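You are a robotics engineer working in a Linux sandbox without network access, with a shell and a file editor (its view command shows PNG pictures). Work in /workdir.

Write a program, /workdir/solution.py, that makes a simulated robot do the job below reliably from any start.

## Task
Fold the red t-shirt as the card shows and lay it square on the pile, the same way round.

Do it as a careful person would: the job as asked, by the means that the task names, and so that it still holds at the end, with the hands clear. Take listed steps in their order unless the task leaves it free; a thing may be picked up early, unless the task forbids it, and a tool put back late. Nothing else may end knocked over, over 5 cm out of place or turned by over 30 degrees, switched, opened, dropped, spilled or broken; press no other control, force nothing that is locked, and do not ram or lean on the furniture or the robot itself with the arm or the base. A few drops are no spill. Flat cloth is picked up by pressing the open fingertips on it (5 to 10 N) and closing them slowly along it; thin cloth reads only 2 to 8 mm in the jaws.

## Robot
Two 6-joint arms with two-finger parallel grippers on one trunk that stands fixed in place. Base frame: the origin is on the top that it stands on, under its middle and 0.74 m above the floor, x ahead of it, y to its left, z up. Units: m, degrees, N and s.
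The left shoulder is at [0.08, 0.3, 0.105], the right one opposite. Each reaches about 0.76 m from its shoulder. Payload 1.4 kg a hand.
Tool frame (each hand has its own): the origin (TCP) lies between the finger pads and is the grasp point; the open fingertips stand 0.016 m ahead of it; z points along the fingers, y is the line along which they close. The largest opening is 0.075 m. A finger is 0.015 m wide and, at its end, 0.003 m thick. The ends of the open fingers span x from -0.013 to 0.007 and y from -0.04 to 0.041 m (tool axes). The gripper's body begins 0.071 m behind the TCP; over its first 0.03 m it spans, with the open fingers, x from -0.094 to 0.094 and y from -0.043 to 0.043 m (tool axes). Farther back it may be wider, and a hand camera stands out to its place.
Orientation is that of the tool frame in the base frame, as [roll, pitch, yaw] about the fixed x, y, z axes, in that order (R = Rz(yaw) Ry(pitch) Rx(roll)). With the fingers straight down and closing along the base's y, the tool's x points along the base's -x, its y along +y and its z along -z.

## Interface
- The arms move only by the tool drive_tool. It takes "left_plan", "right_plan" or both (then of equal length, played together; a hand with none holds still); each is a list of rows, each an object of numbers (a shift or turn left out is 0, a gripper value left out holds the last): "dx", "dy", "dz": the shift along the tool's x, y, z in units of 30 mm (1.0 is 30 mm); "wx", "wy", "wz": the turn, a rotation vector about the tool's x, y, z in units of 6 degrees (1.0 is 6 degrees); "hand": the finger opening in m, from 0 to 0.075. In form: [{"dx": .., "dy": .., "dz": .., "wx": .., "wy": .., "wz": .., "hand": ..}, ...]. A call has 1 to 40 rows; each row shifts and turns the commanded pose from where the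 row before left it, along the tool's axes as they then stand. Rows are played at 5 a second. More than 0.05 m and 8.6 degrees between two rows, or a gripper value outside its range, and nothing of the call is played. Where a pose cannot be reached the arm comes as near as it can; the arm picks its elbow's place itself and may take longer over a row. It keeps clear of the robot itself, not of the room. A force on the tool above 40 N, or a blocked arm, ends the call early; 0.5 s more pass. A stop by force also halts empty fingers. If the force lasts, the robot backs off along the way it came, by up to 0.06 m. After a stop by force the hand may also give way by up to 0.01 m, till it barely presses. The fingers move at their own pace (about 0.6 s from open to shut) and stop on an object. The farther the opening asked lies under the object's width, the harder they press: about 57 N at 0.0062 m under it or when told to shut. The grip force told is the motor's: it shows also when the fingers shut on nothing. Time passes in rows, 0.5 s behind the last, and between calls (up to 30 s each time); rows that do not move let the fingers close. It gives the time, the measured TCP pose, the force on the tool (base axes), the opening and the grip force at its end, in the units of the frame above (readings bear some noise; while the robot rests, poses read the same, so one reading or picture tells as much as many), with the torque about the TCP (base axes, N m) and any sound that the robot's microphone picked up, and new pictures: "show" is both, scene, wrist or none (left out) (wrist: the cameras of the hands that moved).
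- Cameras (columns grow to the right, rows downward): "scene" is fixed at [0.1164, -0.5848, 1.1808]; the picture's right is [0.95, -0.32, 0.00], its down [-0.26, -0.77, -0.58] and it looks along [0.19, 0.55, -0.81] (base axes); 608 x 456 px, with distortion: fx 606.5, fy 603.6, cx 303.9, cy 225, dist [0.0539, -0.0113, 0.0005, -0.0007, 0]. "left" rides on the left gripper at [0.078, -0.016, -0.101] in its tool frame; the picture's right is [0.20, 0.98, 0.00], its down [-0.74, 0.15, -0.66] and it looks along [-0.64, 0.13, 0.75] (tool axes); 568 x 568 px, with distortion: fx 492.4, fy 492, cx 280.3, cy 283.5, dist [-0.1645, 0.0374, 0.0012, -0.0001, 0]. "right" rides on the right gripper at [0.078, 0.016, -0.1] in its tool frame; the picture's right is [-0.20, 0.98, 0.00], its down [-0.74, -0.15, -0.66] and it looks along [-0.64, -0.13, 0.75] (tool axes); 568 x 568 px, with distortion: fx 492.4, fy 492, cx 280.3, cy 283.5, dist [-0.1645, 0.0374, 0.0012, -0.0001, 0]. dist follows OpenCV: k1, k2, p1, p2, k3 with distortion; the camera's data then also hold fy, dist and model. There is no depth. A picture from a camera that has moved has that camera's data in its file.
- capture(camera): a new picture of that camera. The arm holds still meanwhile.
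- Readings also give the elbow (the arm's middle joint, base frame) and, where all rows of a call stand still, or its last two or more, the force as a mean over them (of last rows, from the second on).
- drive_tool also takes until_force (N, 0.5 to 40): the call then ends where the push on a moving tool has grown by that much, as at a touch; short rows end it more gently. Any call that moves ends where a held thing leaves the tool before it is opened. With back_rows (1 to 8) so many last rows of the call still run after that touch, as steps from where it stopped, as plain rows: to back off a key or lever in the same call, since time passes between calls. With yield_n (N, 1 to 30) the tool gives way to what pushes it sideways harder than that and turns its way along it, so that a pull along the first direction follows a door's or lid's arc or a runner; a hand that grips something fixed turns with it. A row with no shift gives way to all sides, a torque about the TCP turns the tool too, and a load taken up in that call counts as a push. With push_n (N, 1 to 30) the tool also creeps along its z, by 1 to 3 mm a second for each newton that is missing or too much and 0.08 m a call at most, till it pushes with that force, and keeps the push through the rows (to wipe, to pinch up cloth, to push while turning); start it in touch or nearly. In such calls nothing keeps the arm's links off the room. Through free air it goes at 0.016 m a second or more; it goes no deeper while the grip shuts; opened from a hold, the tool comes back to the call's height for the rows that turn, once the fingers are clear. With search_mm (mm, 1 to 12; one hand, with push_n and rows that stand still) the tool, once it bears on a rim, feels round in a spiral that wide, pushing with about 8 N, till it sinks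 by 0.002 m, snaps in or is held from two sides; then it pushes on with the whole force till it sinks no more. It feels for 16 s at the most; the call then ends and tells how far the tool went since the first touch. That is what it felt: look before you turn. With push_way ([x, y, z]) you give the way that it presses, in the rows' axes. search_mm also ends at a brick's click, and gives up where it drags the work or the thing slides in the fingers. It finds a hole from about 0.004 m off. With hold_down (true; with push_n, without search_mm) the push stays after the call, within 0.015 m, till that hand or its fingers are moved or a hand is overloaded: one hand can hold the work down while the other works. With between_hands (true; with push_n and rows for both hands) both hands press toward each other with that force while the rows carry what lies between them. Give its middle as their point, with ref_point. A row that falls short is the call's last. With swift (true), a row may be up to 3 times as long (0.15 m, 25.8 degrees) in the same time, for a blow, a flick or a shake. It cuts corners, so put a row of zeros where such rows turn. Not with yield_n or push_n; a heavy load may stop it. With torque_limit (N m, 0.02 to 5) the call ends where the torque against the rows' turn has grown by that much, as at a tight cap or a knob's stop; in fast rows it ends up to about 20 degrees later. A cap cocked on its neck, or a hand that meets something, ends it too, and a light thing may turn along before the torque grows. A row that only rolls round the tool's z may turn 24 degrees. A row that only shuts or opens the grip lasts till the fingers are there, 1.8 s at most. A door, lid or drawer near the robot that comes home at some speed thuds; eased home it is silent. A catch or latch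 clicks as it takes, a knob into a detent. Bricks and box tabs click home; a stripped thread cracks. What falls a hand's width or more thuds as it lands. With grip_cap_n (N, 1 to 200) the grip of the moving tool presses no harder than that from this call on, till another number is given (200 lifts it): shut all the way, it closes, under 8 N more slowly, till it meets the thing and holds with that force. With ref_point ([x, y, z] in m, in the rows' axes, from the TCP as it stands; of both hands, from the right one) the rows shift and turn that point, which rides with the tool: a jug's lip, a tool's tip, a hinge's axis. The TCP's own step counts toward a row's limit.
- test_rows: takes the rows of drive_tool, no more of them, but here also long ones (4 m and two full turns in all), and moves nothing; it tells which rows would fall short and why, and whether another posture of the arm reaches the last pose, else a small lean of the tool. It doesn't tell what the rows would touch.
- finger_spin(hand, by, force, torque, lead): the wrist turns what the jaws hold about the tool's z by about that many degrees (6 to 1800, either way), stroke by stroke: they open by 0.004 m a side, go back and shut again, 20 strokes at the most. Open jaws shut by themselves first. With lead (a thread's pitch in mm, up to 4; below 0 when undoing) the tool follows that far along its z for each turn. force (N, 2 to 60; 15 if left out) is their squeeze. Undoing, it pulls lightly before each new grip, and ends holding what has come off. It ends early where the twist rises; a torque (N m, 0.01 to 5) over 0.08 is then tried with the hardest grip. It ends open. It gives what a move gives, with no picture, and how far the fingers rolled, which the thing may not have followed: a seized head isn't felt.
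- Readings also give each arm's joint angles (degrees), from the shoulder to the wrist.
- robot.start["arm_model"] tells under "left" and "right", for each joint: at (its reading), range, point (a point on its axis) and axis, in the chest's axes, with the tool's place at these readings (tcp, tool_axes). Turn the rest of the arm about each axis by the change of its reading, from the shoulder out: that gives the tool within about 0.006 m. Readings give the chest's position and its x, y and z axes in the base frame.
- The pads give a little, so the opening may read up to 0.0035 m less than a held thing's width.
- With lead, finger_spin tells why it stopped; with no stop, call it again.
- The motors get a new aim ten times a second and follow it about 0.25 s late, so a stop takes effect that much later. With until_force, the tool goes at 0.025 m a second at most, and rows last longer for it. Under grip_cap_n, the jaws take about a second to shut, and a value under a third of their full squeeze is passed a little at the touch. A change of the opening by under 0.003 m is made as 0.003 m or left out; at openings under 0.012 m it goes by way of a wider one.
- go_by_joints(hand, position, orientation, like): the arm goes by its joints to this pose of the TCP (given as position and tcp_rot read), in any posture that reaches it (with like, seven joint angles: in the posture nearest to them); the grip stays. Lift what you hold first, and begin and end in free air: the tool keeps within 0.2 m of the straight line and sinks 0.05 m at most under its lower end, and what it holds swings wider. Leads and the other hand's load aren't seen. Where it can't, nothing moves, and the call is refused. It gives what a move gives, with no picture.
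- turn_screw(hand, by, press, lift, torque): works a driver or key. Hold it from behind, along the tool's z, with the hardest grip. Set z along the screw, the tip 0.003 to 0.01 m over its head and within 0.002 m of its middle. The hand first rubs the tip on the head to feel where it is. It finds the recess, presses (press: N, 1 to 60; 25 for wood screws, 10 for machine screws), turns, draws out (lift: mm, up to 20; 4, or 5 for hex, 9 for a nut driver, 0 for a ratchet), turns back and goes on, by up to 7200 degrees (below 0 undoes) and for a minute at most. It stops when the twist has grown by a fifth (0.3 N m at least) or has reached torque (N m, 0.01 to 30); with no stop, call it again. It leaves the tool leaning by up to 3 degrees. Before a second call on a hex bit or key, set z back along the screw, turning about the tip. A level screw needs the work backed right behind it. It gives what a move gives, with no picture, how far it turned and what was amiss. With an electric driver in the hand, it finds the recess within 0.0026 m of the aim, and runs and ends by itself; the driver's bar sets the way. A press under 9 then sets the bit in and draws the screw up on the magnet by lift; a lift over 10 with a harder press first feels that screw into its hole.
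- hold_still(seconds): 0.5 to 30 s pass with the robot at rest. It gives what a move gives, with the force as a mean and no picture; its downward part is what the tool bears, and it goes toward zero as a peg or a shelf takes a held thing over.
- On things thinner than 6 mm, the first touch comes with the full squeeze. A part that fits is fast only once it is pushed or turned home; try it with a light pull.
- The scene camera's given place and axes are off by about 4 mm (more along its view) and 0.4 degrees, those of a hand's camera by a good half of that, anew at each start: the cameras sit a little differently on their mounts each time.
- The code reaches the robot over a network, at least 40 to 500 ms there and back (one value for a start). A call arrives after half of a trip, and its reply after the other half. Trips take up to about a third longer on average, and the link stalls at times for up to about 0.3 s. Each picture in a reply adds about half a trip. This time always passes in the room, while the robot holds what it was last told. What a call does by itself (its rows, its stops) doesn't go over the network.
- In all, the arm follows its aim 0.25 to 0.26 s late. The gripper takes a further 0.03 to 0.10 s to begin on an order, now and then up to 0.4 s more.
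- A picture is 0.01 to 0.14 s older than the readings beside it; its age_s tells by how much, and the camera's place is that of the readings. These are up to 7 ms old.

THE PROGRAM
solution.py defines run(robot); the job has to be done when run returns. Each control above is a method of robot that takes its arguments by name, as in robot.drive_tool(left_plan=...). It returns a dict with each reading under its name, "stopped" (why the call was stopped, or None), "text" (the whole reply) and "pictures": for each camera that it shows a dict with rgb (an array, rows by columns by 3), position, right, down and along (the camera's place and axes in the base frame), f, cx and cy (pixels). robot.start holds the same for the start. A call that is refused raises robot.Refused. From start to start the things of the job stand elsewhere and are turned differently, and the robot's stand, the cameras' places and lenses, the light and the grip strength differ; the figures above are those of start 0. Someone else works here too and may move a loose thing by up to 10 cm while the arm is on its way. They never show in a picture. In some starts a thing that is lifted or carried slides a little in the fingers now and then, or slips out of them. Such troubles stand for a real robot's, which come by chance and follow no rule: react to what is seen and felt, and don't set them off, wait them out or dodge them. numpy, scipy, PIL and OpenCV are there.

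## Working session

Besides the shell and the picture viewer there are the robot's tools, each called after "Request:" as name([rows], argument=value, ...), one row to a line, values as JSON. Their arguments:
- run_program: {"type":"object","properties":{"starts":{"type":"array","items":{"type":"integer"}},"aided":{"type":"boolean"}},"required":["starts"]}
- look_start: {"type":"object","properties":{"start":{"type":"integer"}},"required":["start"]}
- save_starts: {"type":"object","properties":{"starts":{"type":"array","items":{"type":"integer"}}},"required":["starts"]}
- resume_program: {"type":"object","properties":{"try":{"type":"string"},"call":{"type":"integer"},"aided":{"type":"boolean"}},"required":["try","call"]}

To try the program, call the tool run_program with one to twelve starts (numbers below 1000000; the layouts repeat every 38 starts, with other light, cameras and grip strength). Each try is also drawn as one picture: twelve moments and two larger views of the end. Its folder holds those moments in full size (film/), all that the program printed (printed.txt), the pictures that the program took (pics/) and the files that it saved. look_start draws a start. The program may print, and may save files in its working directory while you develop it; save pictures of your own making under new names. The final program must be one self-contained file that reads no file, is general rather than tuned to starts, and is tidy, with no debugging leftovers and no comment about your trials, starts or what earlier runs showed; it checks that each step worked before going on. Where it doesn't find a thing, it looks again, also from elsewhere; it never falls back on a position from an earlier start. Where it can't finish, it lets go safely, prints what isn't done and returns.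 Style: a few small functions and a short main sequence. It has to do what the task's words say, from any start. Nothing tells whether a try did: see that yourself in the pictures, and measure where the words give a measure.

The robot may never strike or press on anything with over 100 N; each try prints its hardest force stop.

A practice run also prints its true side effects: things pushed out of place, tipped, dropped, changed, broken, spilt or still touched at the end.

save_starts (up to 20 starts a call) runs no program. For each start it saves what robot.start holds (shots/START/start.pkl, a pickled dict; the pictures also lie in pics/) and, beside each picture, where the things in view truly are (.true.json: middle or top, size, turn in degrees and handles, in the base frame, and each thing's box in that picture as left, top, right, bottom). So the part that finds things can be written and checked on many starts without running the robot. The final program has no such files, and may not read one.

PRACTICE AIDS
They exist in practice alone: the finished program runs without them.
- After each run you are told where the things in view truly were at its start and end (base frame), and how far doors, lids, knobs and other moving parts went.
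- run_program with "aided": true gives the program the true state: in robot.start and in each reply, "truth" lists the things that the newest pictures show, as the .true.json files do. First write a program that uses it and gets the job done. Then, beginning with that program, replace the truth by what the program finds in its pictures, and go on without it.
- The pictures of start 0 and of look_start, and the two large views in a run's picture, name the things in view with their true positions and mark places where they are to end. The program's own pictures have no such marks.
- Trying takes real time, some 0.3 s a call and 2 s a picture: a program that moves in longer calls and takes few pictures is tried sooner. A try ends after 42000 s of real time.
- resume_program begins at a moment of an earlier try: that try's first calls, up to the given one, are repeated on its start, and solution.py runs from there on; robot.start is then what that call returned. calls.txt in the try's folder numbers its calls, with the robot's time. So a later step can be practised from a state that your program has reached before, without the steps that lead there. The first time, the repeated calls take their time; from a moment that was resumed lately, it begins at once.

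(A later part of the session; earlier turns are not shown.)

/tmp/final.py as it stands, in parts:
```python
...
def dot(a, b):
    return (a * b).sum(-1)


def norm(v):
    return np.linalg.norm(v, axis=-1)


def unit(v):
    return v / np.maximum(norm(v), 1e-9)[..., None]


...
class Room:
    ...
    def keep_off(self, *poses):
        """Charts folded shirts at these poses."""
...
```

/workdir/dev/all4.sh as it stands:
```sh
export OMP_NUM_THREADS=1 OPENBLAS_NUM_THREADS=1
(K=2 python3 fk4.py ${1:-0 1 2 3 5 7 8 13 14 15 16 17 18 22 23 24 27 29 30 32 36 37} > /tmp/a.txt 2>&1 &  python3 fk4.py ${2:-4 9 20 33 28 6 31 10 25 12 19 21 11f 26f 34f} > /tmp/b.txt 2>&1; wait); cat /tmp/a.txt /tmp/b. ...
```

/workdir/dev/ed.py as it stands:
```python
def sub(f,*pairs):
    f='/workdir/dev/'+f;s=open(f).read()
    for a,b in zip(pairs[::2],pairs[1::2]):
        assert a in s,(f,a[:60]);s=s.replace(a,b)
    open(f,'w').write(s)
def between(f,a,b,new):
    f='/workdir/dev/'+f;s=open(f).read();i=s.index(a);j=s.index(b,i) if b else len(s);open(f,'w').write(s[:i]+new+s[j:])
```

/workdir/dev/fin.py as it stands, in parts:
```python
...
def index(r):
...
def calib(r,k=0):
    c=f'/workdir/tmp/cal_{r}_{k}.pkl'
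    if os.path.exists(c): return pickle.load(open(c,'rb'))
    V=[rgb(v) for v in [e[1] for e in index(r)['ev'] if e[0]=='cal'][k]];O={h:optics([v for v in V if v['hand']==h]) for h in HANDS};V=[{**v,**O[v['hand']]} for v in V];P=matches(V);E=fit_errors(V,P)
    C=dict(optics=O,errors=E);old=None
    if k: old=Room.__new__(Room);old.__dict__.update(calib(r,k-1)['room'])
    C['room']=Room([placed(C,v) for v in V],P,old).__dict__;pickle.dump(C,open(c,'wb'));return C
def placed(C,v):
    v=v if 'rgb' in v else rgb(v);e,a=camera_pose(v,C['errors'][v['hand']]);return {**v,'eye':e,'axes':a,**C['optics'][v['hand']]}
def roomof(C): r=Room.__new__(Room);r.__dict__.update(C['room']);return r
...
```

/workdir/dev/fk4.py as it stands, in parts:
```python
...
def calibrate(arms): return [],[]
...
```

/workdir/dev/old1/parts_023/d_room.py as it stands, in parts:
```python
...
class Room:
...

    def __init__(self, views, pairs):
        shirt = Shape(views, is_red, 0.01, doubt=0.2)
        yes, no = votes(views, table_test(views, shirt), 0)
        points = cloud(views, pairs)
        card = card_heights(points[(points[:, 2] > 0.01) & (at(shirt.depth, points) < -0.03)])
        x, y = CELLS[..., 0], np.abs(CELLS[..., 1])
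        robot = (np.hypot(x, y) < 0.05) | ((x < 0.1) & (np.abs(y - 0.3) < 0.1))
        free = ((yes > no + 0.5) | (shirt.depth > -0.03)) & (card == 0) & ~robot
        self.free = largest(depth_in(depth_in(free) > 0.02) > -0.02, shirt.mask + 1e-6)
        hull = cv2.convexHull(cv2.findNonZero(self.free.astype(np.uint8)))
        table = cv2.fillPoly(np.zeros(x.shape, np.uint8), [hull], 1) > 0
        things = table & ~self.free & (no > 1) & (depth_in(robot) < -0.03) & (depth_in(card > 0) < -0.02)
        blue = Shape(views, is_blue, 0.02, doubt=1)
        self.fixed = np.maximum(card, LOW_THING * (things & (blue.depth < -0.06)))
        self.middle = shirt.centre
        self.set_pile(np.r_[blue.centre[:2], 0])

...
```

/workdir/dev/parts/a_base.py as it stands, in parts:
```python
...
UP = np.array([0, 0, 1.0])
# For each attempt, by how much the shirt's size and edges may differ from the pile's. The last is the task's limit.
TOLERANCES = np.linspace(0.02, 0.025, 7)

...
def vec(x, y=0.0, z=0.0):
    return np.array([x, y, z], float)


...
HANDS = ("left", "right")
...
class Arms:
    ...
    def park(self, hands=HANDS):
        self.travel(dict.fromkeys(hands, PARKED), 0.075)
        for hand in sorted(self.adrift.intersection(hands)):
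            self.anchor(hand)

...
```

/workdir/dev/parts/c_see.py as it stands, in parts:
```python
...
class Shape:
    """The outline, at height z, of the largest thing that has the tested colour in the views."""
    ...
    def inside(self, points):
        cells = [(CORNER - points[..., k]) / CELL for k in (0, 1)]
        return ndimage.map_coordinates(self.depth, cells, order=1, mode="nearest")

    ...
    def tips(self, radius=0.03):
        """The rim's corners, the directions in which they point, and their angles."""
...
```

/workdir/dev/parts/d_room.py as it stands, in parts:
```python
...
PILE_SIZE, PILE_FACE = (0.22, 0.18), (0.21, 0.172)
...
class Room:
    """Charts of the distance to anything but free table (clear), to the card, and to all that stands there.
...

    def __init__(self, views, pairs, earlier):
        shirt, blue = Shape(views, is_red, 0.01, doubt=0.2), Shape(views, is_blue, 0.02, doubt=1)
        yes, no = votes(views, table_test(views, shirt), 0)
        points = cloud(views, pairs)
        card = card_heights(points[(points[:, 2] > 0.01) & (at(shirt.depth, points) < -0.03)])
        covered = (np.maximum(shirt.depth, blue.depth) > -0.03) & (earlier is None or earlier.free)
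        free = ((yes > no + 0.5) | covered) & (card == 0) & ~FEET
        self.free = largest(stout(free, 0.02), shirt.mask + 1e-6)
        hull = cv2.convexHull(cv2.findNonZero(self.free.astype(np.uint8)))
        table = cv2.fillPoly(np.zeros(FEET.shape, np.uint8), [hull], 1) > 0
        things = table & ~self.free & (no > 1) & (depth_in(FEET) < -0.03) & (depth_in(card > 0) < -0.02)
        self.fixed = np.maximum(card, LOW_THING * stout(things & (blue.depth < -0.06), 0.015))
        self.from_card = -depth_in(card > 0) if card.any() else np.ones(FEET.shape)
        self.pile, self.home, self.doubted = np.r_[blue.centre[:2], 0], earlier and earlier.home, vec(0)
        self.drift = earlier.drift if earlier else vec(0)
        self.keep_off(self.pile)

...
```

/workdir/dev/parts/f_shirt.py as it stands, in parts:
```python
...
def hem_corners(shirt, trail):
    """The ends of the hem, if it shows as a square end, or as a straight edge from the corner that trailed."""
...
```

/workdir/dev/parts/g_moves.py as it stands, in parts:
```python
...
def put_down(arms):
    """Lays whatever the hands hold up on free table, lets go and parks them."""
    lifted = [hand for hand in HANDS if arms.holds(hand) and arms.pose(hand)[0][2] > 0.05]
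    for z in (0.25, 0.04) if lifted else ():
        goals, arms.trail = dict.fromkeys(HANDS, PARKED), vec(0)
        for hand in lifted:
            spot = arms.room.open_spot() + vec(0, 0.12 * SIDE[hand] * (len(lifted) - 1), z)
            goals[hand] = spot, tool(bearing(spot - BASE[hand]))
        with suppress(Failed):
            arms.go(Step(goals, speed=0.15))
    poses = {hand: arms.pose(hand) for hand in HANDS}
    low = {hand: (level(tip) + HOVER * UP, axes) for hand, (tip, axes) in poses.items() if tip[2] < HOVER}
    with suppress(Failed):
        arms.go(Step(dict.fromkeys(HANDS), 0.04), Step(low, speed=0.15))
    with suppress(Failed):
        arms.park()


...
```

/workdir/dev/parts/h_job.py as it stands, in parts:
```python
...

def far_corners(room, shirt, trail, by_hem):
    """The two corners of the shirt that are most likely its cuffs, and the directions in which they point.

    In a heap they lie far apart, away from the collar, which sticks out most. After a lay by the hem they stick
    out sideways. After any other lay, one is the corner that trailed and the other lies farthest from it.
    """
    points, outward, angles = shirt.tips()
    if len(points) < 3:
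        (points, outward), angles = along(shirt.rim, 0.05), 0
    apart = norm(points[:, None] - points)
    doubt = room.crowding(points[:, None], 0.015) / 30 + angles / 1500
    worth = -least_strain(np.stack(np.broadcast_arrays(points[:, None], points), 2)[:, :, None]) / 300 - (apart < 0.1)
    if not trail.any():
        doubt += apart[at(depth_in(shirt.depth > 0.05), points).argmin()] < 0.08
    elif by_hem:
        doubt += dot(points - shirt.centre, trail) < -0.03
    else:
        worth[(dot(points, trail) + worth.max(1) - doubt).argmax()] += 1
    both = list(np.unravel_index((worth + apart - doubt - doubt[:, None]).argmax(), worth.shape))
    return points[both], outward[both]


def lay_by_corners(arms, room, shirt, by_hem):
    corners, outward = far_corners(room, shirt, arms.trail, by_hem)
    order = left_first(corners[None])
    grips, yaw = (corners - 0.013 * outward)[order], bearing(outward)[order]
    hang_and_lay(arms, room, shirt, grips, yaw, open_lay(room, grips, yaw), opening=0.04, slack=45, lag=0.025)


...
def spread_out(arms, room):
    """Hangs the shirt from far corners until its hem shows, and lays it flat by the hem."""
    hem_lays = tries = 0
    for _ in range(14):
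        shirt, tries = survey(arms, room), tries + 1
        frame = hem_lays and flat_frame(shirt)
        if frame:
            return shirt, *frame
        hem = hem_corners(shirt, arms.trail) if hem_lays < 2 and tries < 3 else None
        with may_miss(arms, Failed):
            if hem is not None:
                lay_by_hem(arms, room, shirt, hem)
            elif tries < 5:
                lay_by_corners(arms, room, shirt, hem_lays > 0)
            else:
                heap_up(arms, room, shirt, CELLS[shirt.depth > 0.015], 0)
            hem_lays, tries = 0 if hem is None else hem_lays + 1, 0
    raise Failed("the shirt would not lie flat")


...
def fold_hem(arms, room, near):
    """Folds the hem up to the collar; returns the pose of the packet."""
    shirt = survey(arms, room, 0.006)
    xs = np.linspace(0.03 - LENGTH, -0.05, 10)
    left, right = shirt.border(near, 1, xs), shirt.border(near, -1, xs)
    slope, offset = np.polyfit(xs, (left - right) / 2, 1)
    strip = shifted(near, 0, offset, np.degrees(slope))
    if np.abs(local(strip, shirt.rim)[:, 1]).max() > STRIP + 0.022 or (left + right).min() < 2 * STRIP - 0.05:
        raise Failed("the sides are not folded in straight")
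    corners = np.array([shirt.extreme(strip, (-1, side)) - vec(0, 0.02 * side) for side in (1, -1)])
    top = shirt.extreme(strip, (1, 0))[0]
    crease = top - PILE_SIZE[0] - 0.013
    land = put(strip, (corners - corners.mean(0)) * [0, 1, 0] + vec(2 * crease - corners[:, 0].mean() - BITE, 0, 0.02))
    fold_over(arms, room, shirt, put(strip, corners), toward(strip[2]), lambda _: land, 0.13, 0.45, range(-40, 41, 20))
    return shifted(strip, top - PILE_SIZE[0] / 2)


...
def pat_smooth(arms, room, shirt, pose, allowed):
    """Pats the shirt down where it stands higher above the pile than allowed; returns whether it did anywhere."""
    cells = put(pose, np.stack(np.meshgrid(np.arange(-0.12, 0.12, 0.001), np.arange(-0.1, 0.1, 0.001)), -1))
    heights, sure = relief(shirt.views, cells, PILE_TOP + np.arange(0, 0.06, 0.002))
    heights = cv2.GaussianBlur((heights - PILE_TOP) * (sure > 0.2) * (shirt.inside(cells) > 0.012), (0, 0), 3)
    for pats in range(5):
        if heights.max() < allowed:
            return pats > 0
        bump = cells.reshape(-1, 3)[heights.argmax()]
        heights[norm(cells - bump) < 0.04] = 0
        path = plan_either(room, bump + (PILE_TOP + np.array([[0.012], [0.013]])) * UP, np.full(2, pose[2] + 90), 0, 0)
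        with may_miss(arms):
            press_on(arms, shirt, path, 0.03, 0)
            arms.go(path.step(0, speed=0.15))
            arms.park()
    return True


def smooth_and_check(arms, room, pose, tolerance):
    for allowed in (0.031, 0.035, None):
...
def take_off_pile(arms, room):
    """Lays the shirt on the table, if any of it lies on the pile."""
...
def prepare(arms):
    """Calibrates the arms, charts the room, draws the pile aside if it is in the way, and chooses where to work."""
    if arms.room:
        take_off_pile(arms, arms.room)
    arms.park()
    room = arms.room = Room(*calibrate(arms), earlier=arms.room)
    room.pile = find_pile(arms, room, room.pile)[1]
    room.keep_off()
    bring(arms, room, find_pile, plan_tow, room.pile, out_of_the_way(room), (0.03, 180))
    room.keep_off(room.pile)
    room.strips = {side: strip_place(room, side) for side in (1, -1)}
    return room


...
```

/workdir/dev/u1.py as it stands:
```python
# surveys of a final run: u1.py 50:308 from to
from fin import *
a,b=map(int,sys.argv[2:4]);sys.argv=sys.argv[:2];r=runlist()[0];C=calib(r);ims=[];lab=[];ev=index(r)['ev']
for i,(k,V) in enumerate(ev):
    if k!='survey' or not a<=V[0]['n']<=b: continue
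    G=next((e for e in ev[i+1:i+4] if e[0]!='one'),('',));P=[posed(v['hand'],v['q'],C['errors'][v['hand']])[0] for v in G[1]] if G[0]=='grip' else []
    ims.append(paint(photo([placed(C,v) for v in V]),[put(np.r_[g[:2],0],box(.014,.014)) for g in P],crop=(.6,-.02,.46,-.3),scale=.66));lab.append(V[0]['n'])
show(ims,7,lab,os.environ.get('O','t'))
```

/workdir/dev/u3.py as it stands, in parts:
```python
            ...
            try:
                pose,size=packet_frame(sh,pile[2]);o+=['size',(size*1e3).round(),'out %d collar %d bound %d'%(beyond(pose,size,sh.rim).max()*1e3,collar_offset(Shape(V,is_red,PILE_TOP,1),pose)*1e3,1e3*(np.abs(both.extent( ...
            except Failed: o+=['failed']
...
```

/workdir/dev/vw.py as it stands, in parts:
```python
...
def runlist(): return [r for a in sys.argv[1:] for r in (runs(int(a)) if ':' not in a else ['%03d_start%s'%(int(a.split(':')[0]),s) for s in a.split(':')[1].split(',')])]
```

```bash
cd /workdir/dev; cat > e1.py <<'EOF'
from ed import *
sub('parts/a_base.py',
'''# For each attempt, by how much the shirt's size and edges may differ from the pile's. The last is the task's limit.
TOLERANCES = np.linspace(0.02, 0.025, 7)''',
'''# For each attempt, by how much the shirt's size and edges may differ from the pile's. The last is the task's limit.
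TOLERANCES = (0.021, 0.022, 0.023, 0.024, 0.025)''')
sub('parts/d_room.py',
'def __init__(self, views, pairs, earlier):','def __init__(self, views, pairs):',
'''        covered = (np.maximum(shirt.depth, blue.depth) > -0.03) & (earlier is None or earlier.free)
''','''        covered = np.maximum(shirt.depth, blue.depth) > -0.03
''',
'''        self.pile, self.home, self.doubted = np.r_[blue.centre[:2], 0], earlier and earlier.home, vec(0)
        self.drift = earlier.drift if earlier else vec(0)
''','''        self.pile, self.home, self.doubted, self.drift = np.r_[blue.centre[:2], 0], None, vec(0), vec(0)
''')
sub('parts/g_moves.py',
'''    with suppress(Failed):
        arms.park()
''','''    arms.adrift.update(HANDS)
    with suppress(Failed):
        arms.park()
''')
sub('parts/h_job.py',
'crease = top - PILE_SIZE[0] - 0.013','crease = top - PILE_SIZE[0] - 0.01',
'''    if arms.room:
        take_off_pile(arms, arms.room)
    arms.park()
    room = arms.room = Room(*calibrate(arms), earlier=arms.room)
''','''    arms.park()
    if arms.room:
        take_off_pile(arms, arms.room)
    room = arms.room = arms.room or Room(*calibrate(arms))
''')
EOF
PYTHONPATH=. python3 e1.py; sed -n 10,24p fk4.py; sed -i 's/,P,old).__dict__/,P).__dict__/' fin.py; cat vw.py | head -12; time python3 u1.py 50:305 700 1200
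```

```text
    if test is is_red and S.get('up'): c=np.mean(S['poly'],0);m&=norm(level(CELLS-c))>.025
    return 3.*m,3.*~m
def collar_marks(pile,pose): return -abs(wrap(pose[2]-S['pile'][2]))
def calibrate(arms): return [],[]
def true_init(s,views,pairs,earlier):
    n=S['n'];t=troom.LY[n];X,Y=CELLS[...,0],CELLS[...,1];off=((X-Y)/2**.5>troom.ED[n][1]) if n in troom.ED else (X<-.05)|(X>.66)
    o=t['wash basket'] if 'wash basket' in t else None;basket=poly_mask(put(o['centre'][:2]+[o['yaw']],box(*o['size'][:2]))) if o else off&False
    card=card_heights(cardpts(n));robot=(np.hypot(X,Y)<.05)|((X<.1)&(np.abs(np.abs(Y)-.3)<.1))
    s.free=~off&~basket&(card==0)&~robot;s.fixed=np.maximum(card,LOW_THING*basket);s.from_card=-depth_in(card>0);s.pile,s.home,s.doubted=S['pile'],None,vec(0);s.keep_off(s.pile);S['room']=s
Room.__init__=true_init
HALF=np.array(NECK[3:]+[(-.11,.24),(-.192,.195),(-.185,BODY),(-.42,BODY)]);TEE=np.r_[HALF,HALF[:0:-1]*[1,-1]]
def hook(name,f):
    g=G[name]
    def w(*a,**k): r=g(*a,**k);f(r,a);S['polys'].append(S['poly']);return r
    G[name]=w
from ld import *
from util import project
from t7 import crop,mark
import functools
load=functools.lru_cache(14)(load)
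def looks(D):
    """groups of tour pictures between manipulations: dict(n, what, views(packed), truth, after)"""
    out=[];last='start'
    for l in D['log']:
        if l['names'][0]=='tour':
            if 'calibrate' in l['names'] or 'find_pile' in l['names']: continue
            if not out or out[-1]['closed']: out.append(dict(n=l['n'],after=last,views=[],closed=False,truth=None))
real	0m3.046s
user	0m3.105s
sys	0m0.401s
```

View /workdir/tmp/t.png

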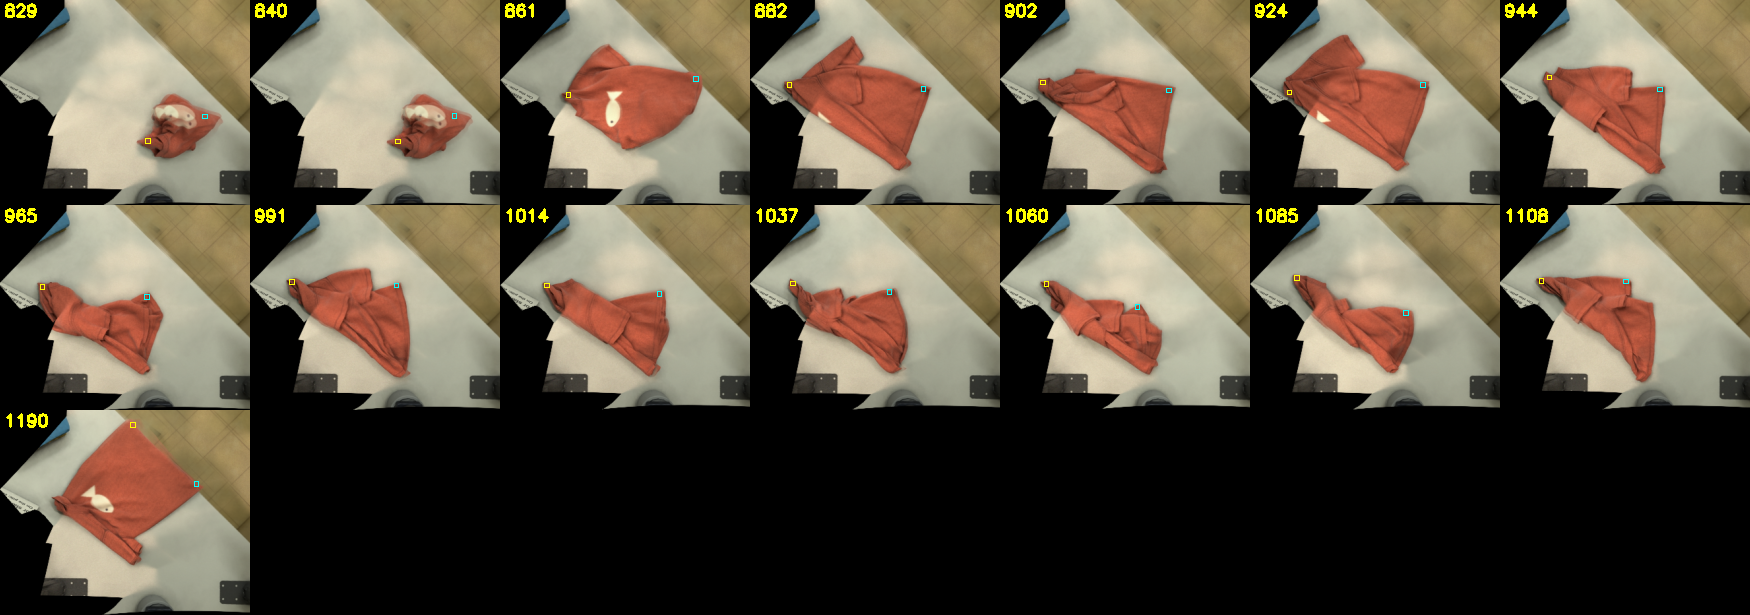

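```bash
cd /workdir/dev; sed -i 's/def true_init(s,views,pairs,earlier)/def true_init(s,views,pairs)/; s/s.pile,s.home,s.doubted=S\[.pile.\],None,vec(0)/s.pile,s.home,s.doubted,s.drift=S["pile"],None,vec(0),vec(0)/' fk4.py; cat ld.py | head -8; cat > u5.py <<'EOF'
from fin import *
a,b=map(int,sys.argv[2:4]);sys.argv=sys.argv[:2];r=runlist()[0];C=calib(r);ev=index(r)['ev'];trail=unit(vec(.8,-.6))
for k,V in ev:
    if k!='survey' or not a<=V[0]['n']<=b: continue
    sh=Shape([placed(C,v) for v in V],is_red,.004,.1);P,_,A=sh.tips();f=np.argmax(dot(P,trail))
    print(V[0]['n'],'first',P[f][:2].round(2),round(A[f]),[(tuple((p[:2]*100).round().astype(int).tolist()),round(x),round(norm(p-P[f])*1e3),round(1e3*np.abs(sh.inside(np.linspace(P[f],p,12))).max())) for p,x in zip(P,A) if norm(p-P[f])>.15],hem_corners(sh,trail) is not None)
EOF
python3 u5.py 50:305 861 1108; grep -n "def tips" -A22 parts/c_see.py
```

```text
import sys,pickle,time,glob; sys.path.insert(0,'/workdir/dev')
exec(''.join(open(f).read() for f in sorted(glob.glob('/workdir/dev/parts/*.py'))))
from util import mont
import troom
def load(run):
    D=pickle.load(open(f'/workdir/runs/{run}/log.pkl','rb'))
    if 'optics' not in D: D['optics']={h:optics([{'rgb':cv2.imdecode(l['pics'][h]['rgb'],-1)} for l in D['log'][:42] if h in l['pics']][:17]) for h in HANDS}
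    return D
861 first [ 0.37 -0.14] 139 [((31, 27), 95, 419, 86), ((15, 8), 130, 309, 52), ((46, 13), 135, 292, 28)] False
882 first [ 0.33 -0.08] 118 [((35, 35), 111, 434, 82), ((26, 26), 139, 353, 106), ((9, 1), 129, 260, 12), ((44, 12), 130, 226, 22), ((48, 15), 118, 279, 37)] False
902 first [ 0.33 -0.06] 115 [((36, 34), 120, 404, 35), ((8, -2), 128, 255, 6), ((39, 22), 146, 288, 5)] False
924 first [ 0.35 -0.07] 126 [((32, 35), 146, 425, 76), ((25, 26), 102, 351, 94), ((22, 23), 122, 325, 105), ((9, 1), 124, 276, 17), ((42, 12), 129, 201, 20), ((49, 17), 133, 274, 42)] False
944 first [ 0.34 -0.03] 115 [((40, 28), 129, 319, 33), ((38, 32), 116, 358, 41), ((8, -2), 135, 255, 5)] False
965 first [0.33 0.01] 137 [((36, 34), 101, 336, 48), ((23, 30), 125, 310, 48), ((10, 1), 111, 234, 35)] False
991 first [0.36 0.01] 113 [((37, 35), 107, 337, 38), ((8, 0), 132, 280, 29)] False
1014 first [ 0.34 -0.03] 117 [((36, 33), 81, 360, 33), ((9, 0), 109, 252, 31), ((37, 24), 136, 274, 41)] False
1037 first [0.34 0.03] 131 [((37, 34), 90, 312, 31), ((10, 1), 128, 243, 29), ((35, 19), 127, 164, 22)] False
1060 first [0.3  0.04] 123 [((37, 33), 89, 304, 21), ((29, 30), 144, 267, 29), ((21, 23), 141, 209, 57), ((9, 1), 114, 208, 49)] False
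1085 first [ 0.28 -0.03] 132 [((39, 33), 99, 370, 35), ((10, 3), 127, 192, 26), ((32, 17), 128, 201, 24), ((36, 23), 150, 272, 37)] False
1108 first [0.37 0.07] 131 [((38, 35), 97, 278, 11), ((7, 3), 120, 304, 59)] False
123:    def tips(self, radius=0.03):
124-        """The rim's corners, the directions in which they point, and their angles."""
125-        cells = CELLS[self.mask]
126-        round_ = [cells[near] for near in cKDTree(cells).query_ball_point(self.rim, radius)]
127-        share = np.array([len(near) for near in round_]) * CELL ** 2 / (np.pi * radius ** 2)
128-        share = ndimage.gaussian_filter1d(share, 2, mode="wrap")
129-        corners = np.flatnonzero((share == ndimage.minimum_filter1d(share, 31, mode="wrap")) & (share < 0.42))
130-        return self.rim[corners], unit(self.rim - [near.mean(0) for near in round_])[corners], 360 * share[corners]
131-
132-    def border(self, pose, side, xs):
133-        """How far the rim lies from a pose's x axis, on one side of it, at each of xs."""
134-        return np.array([side * self.extreme(pose, (0, side), x=(x - 0.008, x + 0.008))[1] for x in xs])
135-
136-    def misfit(self, poses, points, normals, scale=0.007):
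137-        """From 0 where the outline lies on the rim to 1 where it is far outside, and more where it is within."""
138-        depths = self.inside(put(poses, points + np.array([-0.006, 0.006, 0.018])[:, None, None] * normals))
139-        misses = (depths[..., :2, :] - [[0.006], [-0.006]]) ** 2
140-        return (misses / (misses + scale ** 2)).mean((-1, -2)) + 2 * (depths[..., 2, :] > 0).mean(-1)
141-
142-    def fit(self, outline, near=None, within=(0.1, 0.1, 30)):
143-        """The pose at which a piece of outline best lies on the rim, and its misfit."""
144-        points, normals = along(outline)
145-        if near is None:
```

```bash
cd /workdir/dev; python3 u1.py 50:308 200 2400
```

```text
(no output)
```

View /workdir/tmp/t.png

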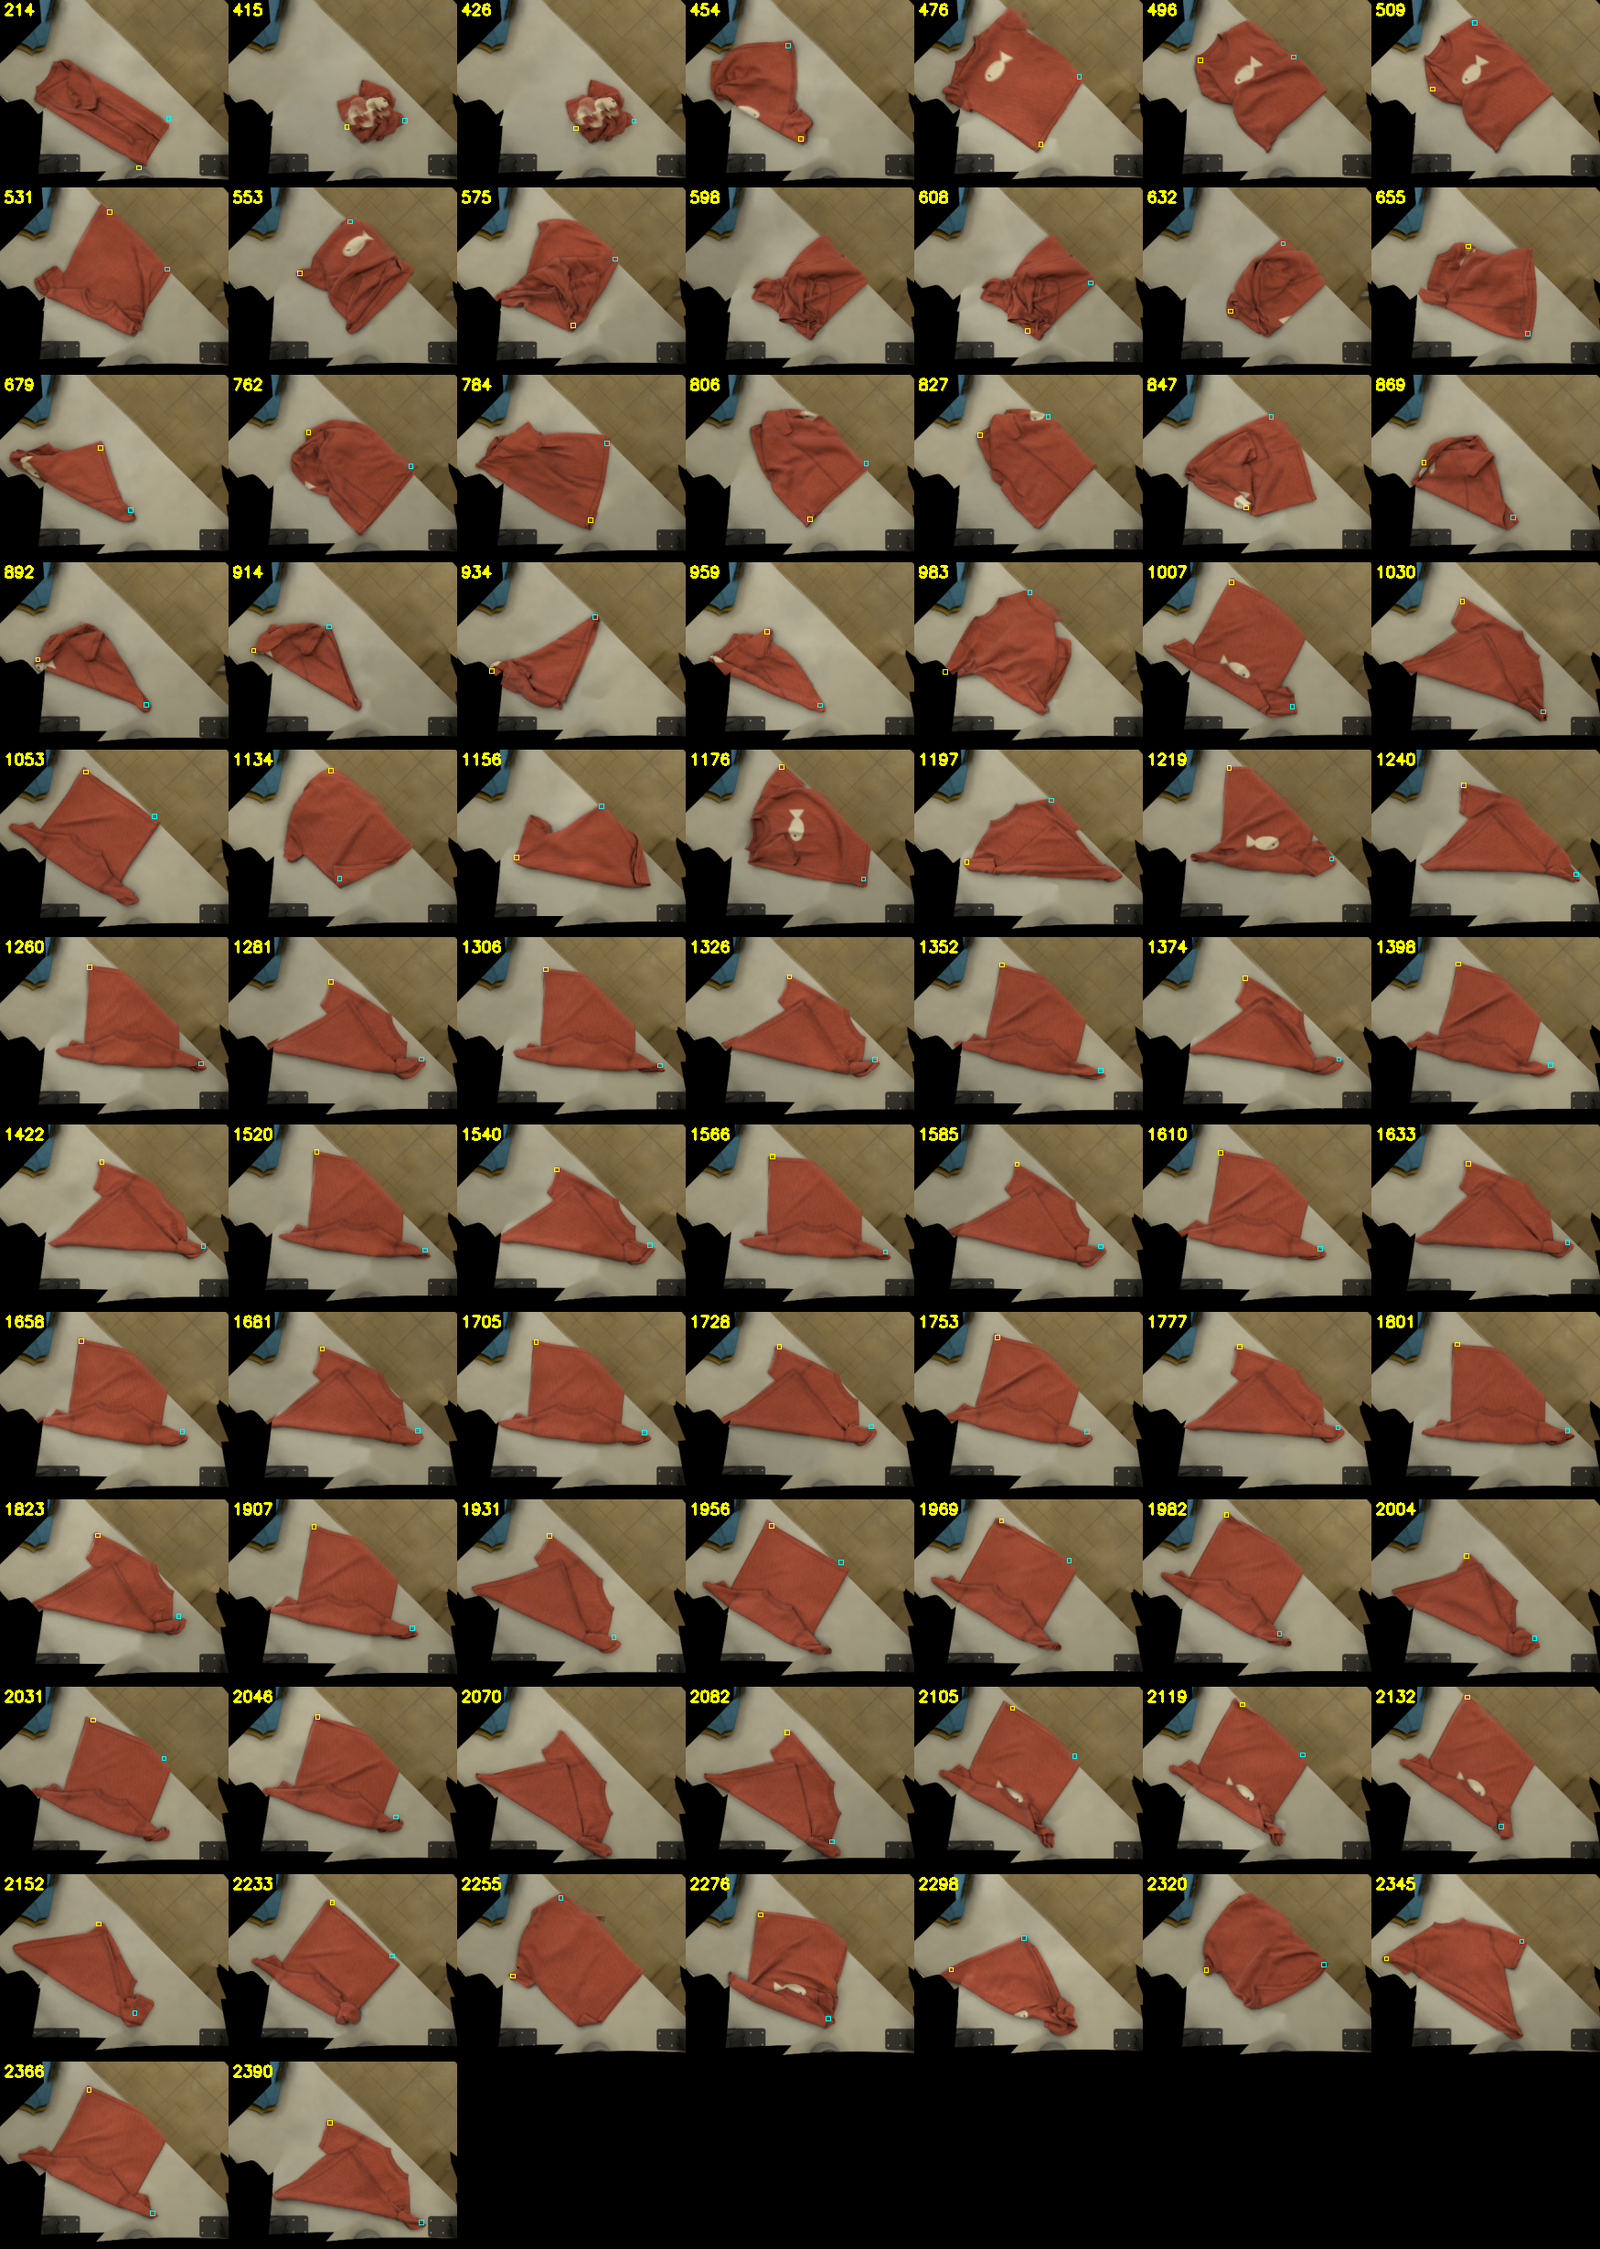

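```bash
cd /workdir/dev; cat > e2.py <<'EOF'
from ed import *
sub('parts/h_job.py',
'def far_corners(room, shirt, trail, by_hem):','def far_corners(room, shirt, trail, by_hem, second_best):',
'''    out sideways. After any other lay, one is the corner that trailed and the other lies farthest from it.
''','''    out sideways. After any other lay, one is the corner that trailed and the other lies farthest from it, or, with
    second_best, next farthest.
''',
'''    both = list(np.unravel_index((worth + apart - doubt - doubt[:, None]).argmax(), worth.shape))
''','''    worth += apart - doubt - doubt[:, None]
    if second_best:
        worth -= apart[worth.max(0).argmax()] < 0.08
    both = list(np.unravel_index(worth.argmax(), worth.shape))
''',
'''def lay_by_corners(arms, room, shirt, by_hem):
    corners, outward = far_corners(room, shirt, arms.trail, by_hem)
''','''def lay_by_corners(arms, room, shirt, corners, outward):
''',
'''    """Hangs the shirt from far corners until its hem shows, and lays it flat by the hem."""
    hem_lays = tries = 0
    for _ in range(14):
''','''    """Hangs the shirt from far corners until its hem shows, and lays it flat by the hem.

    Now and then another corner is taken, lest the same lays come round again.
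    """
    hem_lays = tries = 0
    for count in range(14):
''',
'lay_by_corners(arms, room, shirt, hem_lays > 0)','lay_by_corners(arms, room, shirt, *far_corners(room, shirt, arms.trail, hem_lays, count in (5, 8, 11)))',
'''    """Calibrates the arms, charts the room, draws the pile aside if it is in the way, and chooses where to work."""
    arms.park()
    if arms.room:
        take_off_pile(arms, arms.room)
    room = arms.room = arms.room or Room(*calibrate(arms))
''','''    """Calibrates the arms, charts the room, draws the pile aside if it is in the way, and chooses where to work."""
    arms.park()
    if arms.room:
        take_off_pile(arms, arms.room)
    else:
        arms.room = Room(*calibrate(arms))
    room = arms.room
''')
EOF
PYTHONPATH=. python3 e2.py; grep -n "lay_by_corners\|far_corners" fk*.py; cat > u6.py <<'EOF'
from fin import *
a,b=map(int,sys.argv[2:4]);sys.argv=sys.argv[:2];r=runlist()[0];C=calib(r);ev=index(r)['ev'];trail=unit(vec(.8,-.6));room=roomof(C);room.keep_off()
for k,V in ev:
    if k!='survey' or not a<=V[0]['n']<=b: continue
    sh=Shape([placed(C,v) for v in V],is_red,.004,.1)
    print(V[0]['n'],[(far_corners(room,sh,trail,0,s)[0][:,:2]*100).round().astype(int).tolist() for s in (False,True)])
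EOF
python3 u6.py 50:305 902 1037; ls /workdir/tmp/cal_* /workdir/shots | tr '\n' ' ' | tail -c 900; cat parts/*.py | awk 'length>120' | wc -l; time timeout 400 bash all4.sh "31" "26f"
```

```text
fk4.py:41:for k,f in zip('lay_by_corners lay_by_hem lay_over fold_second_side fold_hem slide turn_over'.split(),(s1,s2,s3,s4,s5,s6,s7)): hook(k,f)
902 [[[33, -6], [36, 34]], [[33, -6], [39, 22]]]
924 [[[35, -7], [32, 35]], [[35, -7], [25, 26]]]
944 [[[34, -3], [38, 32]], [[34, -3], [8, -2]]]
965 [[[33, 1], [36, 34]], [[33, 1], [23, 30]]]
991 [[[36, 1], [37, 35]], [[36, 1], [8, 0]]]
1014 [[[34, -3], [36, 33]], [[34, -3], [37, 24]]]
1037 [[[34, 3], [37, 34]], [[34, 3], [10, 1]]]
/workdir/tmp/cal_050_start305_0.pkl /workdir/tmp/cal_050_start305_1.pkl /workdir/tmp/cal_050_start305_2.pkl /workdir/tmp/cal_050_start305_3.pkl /workdir/tmp/cal_050_start305_4.pkl /workdir/tmp/cal_050_start306_0.pkl /workdir/tmp/cal_050_start308_0.pkl /workdir/tmp/cal_050_start308_1.pkl /workdir/tmp/cal_050_start308_2.pkl /workdir/tmp/cal_050_start308_3.pkl /workdir/tmp/cal_050_start308_4.pkl /workdir/tmp/cal_050_start311_0.pkl /workdir/tmp/cal_050_start312_0.pkl  /workdir/shots: 0 1 10 11 12 13 14 15 16 17 18 19 2 20 21 22 23 24 25 26 27 28 29 3 30 302 303 304 305 306 307 308 309 31 310 311 312 313 32 33 34 35 36 37 38 39 4 5 6 7 8 9 0

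 31 3T0.15,0 23 11 L0.41 9 8 1 14 0 0T0.14,20 140F p 0 p 0 end 15 4 
 26f 13 9 L0.41 5 1 18 0 0T0.44,30 108F p 0 p 0 p 0 p 0 end 3 0 | ARMS4:press -5 | ARMS4:pinch -5 
real	0m34.257s
user	1m1.421s
sys	0m5.434s
```

```bash
cd /workdir/dev; export OMP_NUM_THREADS=1 OPENBLAS_NUM_THREADS=1; time (O=ta timeout 280 python3 u3.py 50:302,303,304,307,306 > /tmp/a.txt 2>&1 & O=tb timeout 280 python3 u3.py 50:309,310,313,311,312 > /tmp/b.txt 2>&1; wait); cat /tmp/a.txt /tmp/b.txt; python3 -c "
import cv2,numpy as np
a,b=[cv2.imread('/workdir/tmp/t%s.png'%k) for k in 'ab'];cv2.imwrite('/workdir/tmp/t.png',np.vstack([a,b]))"; for s in 311 312 306; do echo $s; cat /workdir/runs/050_start$s/printed.txt | cut -c1-110; done
```

```text
302 302 before [198. 170.] after [223. 168.] rel [-11.   2.] 2 size [232. 175.] out 5 collar 0 bound 17
303 296 before [202. 175.] after [217. 165.] rel [-13.   6.] 4 size [222. 178.] out 8 collar 14 bound 9
304 308 before [207. 185.] after [220. 180.] rel [9. 9.] 2 size [229. 191.] out 6 collar 14 bound 20
307 277 before [208. 178.] after [206. 171.] rel [-2.  7.] 1 size [210. 181.] out 7 collar 16 bound 7
306 734 before [210. 182.] after [228. 173.] rel [-2.  4.] 6 size [235. 181.] out 6 collar 5 bound 19
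309 301 before [204. 187.] after [220. 186.] rel [1. 5.] 1 size [218. 188.] out 6 collar 11 bound 13
310 385 before [205. 186.] after [227. 171.] rel [ 7. -1.] -3 size [226. 179.] out 5 collar 9 bound 14
313 321 before [207. 181.] after [213. 165.] rel [2. 7.] 0 size [218. 176.] out 10 collar 8 bound 10
311 276 before [210. 187.] after [223. 203.] rel [9. 1.] 3 size [228. 207.] out 12 collar 1 bound 30
311 696 before [200. 172.] after [225. 169.] rel [-16.  10.] 6 size [220. 172.] out 7 collar 6 bound 14
312 297 before [204. 182.] after [212. 194.] rel [ 9. -2.] -1 size [216. 202.] out 7 collar 23 bound 26
312 681 before [213. 177.] after [247. 200.] rel [-5.  0.] 1 size [242. 181.] out 8 collar 4 bound 26
312 1135 before [207. 175.] after [225. 173.] rel [ 6. 10.] 0 size [234. 181.] out 7 collar 3 bound 18
311
Letting go: the shirt on the pile is not neat
The shirt is folded and lies on the pile.
312
Letting go: the shirt on the pile is not neat
Looking again: the fingers shut on no cloth
Letting go: the shirt on the pile is not neat
The shirt is folded and lies on the pile.
306
Letting go: the first side is not folded in straight
Letting go: the first side would not fold in evenly
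The shirt is folded and lies on the pile.
real	1m16.072s
user	2m15.571s
sys	0m2.493s
```

View /workdir/tmp/t.png

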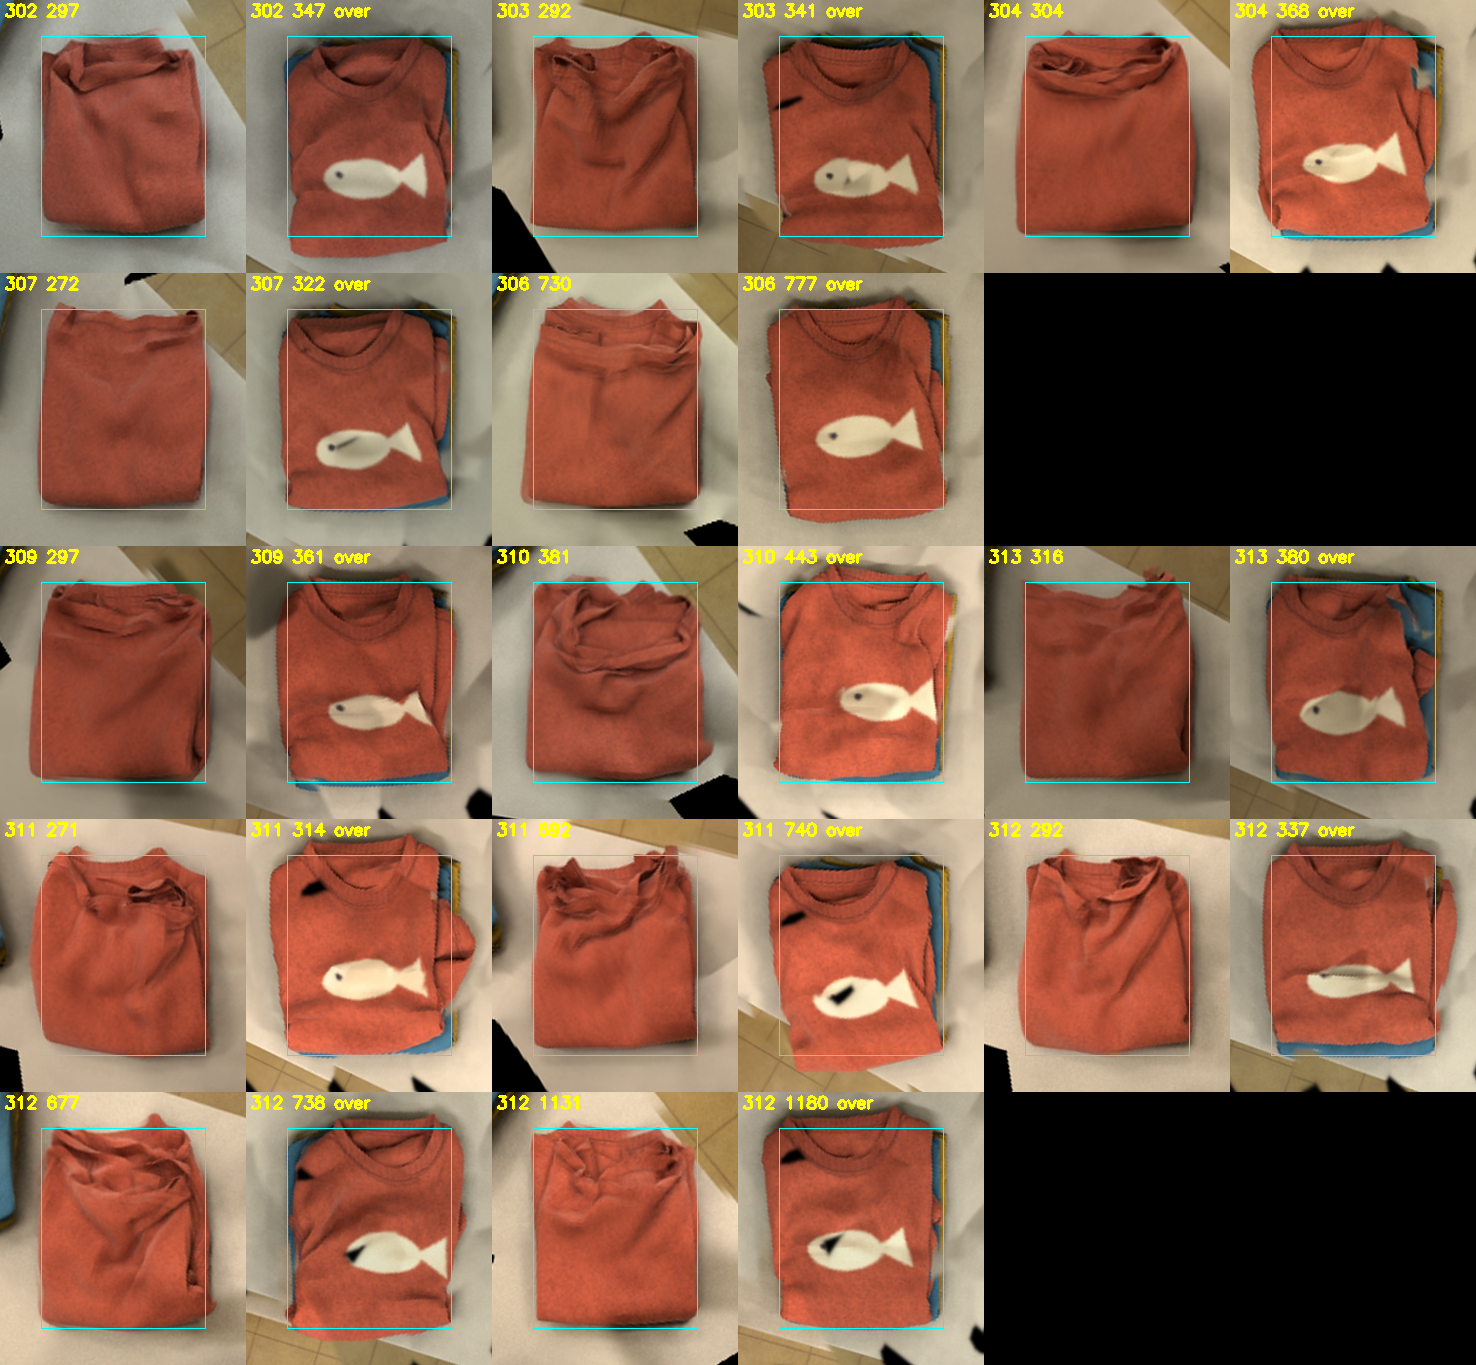

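```bash
cd /workdir/dev; export OMP_NUM_THREADS=1 OPENBLAS_NUM_THREADS=1; sed -e "s/o+=\['size',(size\*1e3).round(),/o+=['pile',(pile*[100,100,1]).round(),'pk',(g*[100,100,1]).round(),'ov',(local(pile,pose)[:2]*1e3).round(),round(wrap(pose-pile)[2]),'size',(size*1e3).round(),/" u3.py > u7.py; time (O=ta timeout 280 python3 u7.py 50:302,303,304,307,306,305 > /tmp/a.txt 2>&1 & O=tb timeout 280 python3 u7.py 50:309,310,313,311,312 > /tmp/b.txt 2>&1; wait); cat /tmp/a.txt /tmp/b.txt | sed 's/before.*pile/pile/' | tr -s ' '; cat /workdir/runs/050_start305/printed.txt
```

```text
302 302 pile [ 42. 17. 165.] pk [27. -6. 13.] ov [-13. 0.] 2 size [232. 175.] out 5 collar 0 bound 17
303 296 pile [ 47. 13. 157.] pk [ 27. -3. -30.] ov [-10. 7.] 5 size [222. 178.] out 8 collar 14 bound 9
304 308 pile [ 41. 16. 164.] pk [23. -4. -1.] ov [7. 9.] 2 size [229. 191.] out 6 collar 14 bound 20
307 277 pile [ 42. 19. 165.] pk [30. -2. 0.] ov [-1. 6.] 1 size [210. 181.] out 7 collar 16 bound 7
306 734 pile [ 38. 17. 151.] pk [24. -4. 2.] ov [-2. 4.] 6 size [235. 181.] out 6 collar 5 bound 19
305 298 pile [ 40. 15. 141.] pk [23. -7. 7.] ov [ 8. -2.] -2 size [226. 166.] out 7 collar 12 bound 13
305 655 pile [ 40. 13. 140.] pk [24. -7. 9.] ov [-8. 1.] 2 size [238. 177.] out 5 collar 7 bound 23
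305 1692 before [199. 208.] after [204. 208.] rel [-23. 1.] 4
305 2069 pile [ 40. 14. 145.] pk [23. -6. 9.] ov [-25. -4.] -6 size [240. 183.] out 7 collar 0 bound 24
305 2514 pile [ 40. 15. 151.] pk [24. -7. 4.] ov [10. 8.] 10 size [226. 169.] out 7 collar 13 bound 21
309 301 pile [ 36. 18. 153.] pk [24. -4. 2.] ov [4. 5.] 0 size [218. 188.] out 6 collar 11 bound 13
310 385 pile [ 39. 14. 134.] pk [25. -9. 10.] ov [10. -2.] -4 size [226. 179.] out 5 collar 9 bound 14
313 321 pile [ 42. 18. 159.] pk [ 25. 0. -16.] ov [2. 5.] -2 size [218. 176.] out 10 collar 8 bound 10
311 276 pile [ 44. 14. 161.] pk [ 25. -1. -31.] ov [11. -0.] 6 size [228. 207.] out 12 collar 1 bound 30
311 696 pile [ 47. 13. 166.] pk [ 27. -3. -30.] ov [-12. 7.] 7 size [220. 172.] out 7 collar 6 bound 14
312 297 pile [ 44. 14. 155.] pk [ 25. -1. -31.] ov [13. -5.] -1 size [216. 202.] out 7 collar 23 bound 26
312 681 pile [ 44. 12. 153.] pk [ 25. -0. -27.] ov [-1. -7.] -4 size [242. 181.] out 8 collar 4 bound 26
312 1135 pile [ 41. 13. 151.] pk [24. -7. 7.] ov [8. 9.] 4 size [234. 181.] out 7 collar 3 bound 18
Letting go: the shirt on the pile is not neat
Letting go: the shirt does not lie square on the pile
Looking again: the shirt seems to have been moved
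Letting go: the shirt would not lie flat
Looking again: the cloth slipped out of the fingers
Letting go: the first side is not folded in straight
Looking again: the fingers shut on no cloth
Letting go: the shirt does not lie square on the pile
Letting go: the shirt does not lie square on the pile
Looking again: the fingers shut on no cloth
Looking again: the fingers shut on no cloth
Letting go: the folded shirt is not square or not of the pile's size
Not done: the shirt does not lie neatly folded on the pile.
Letting go: the folded shirt is not square or not of the pile's size
real	0m15.834s
user	0m27.807s
sys	0m1.701s
```

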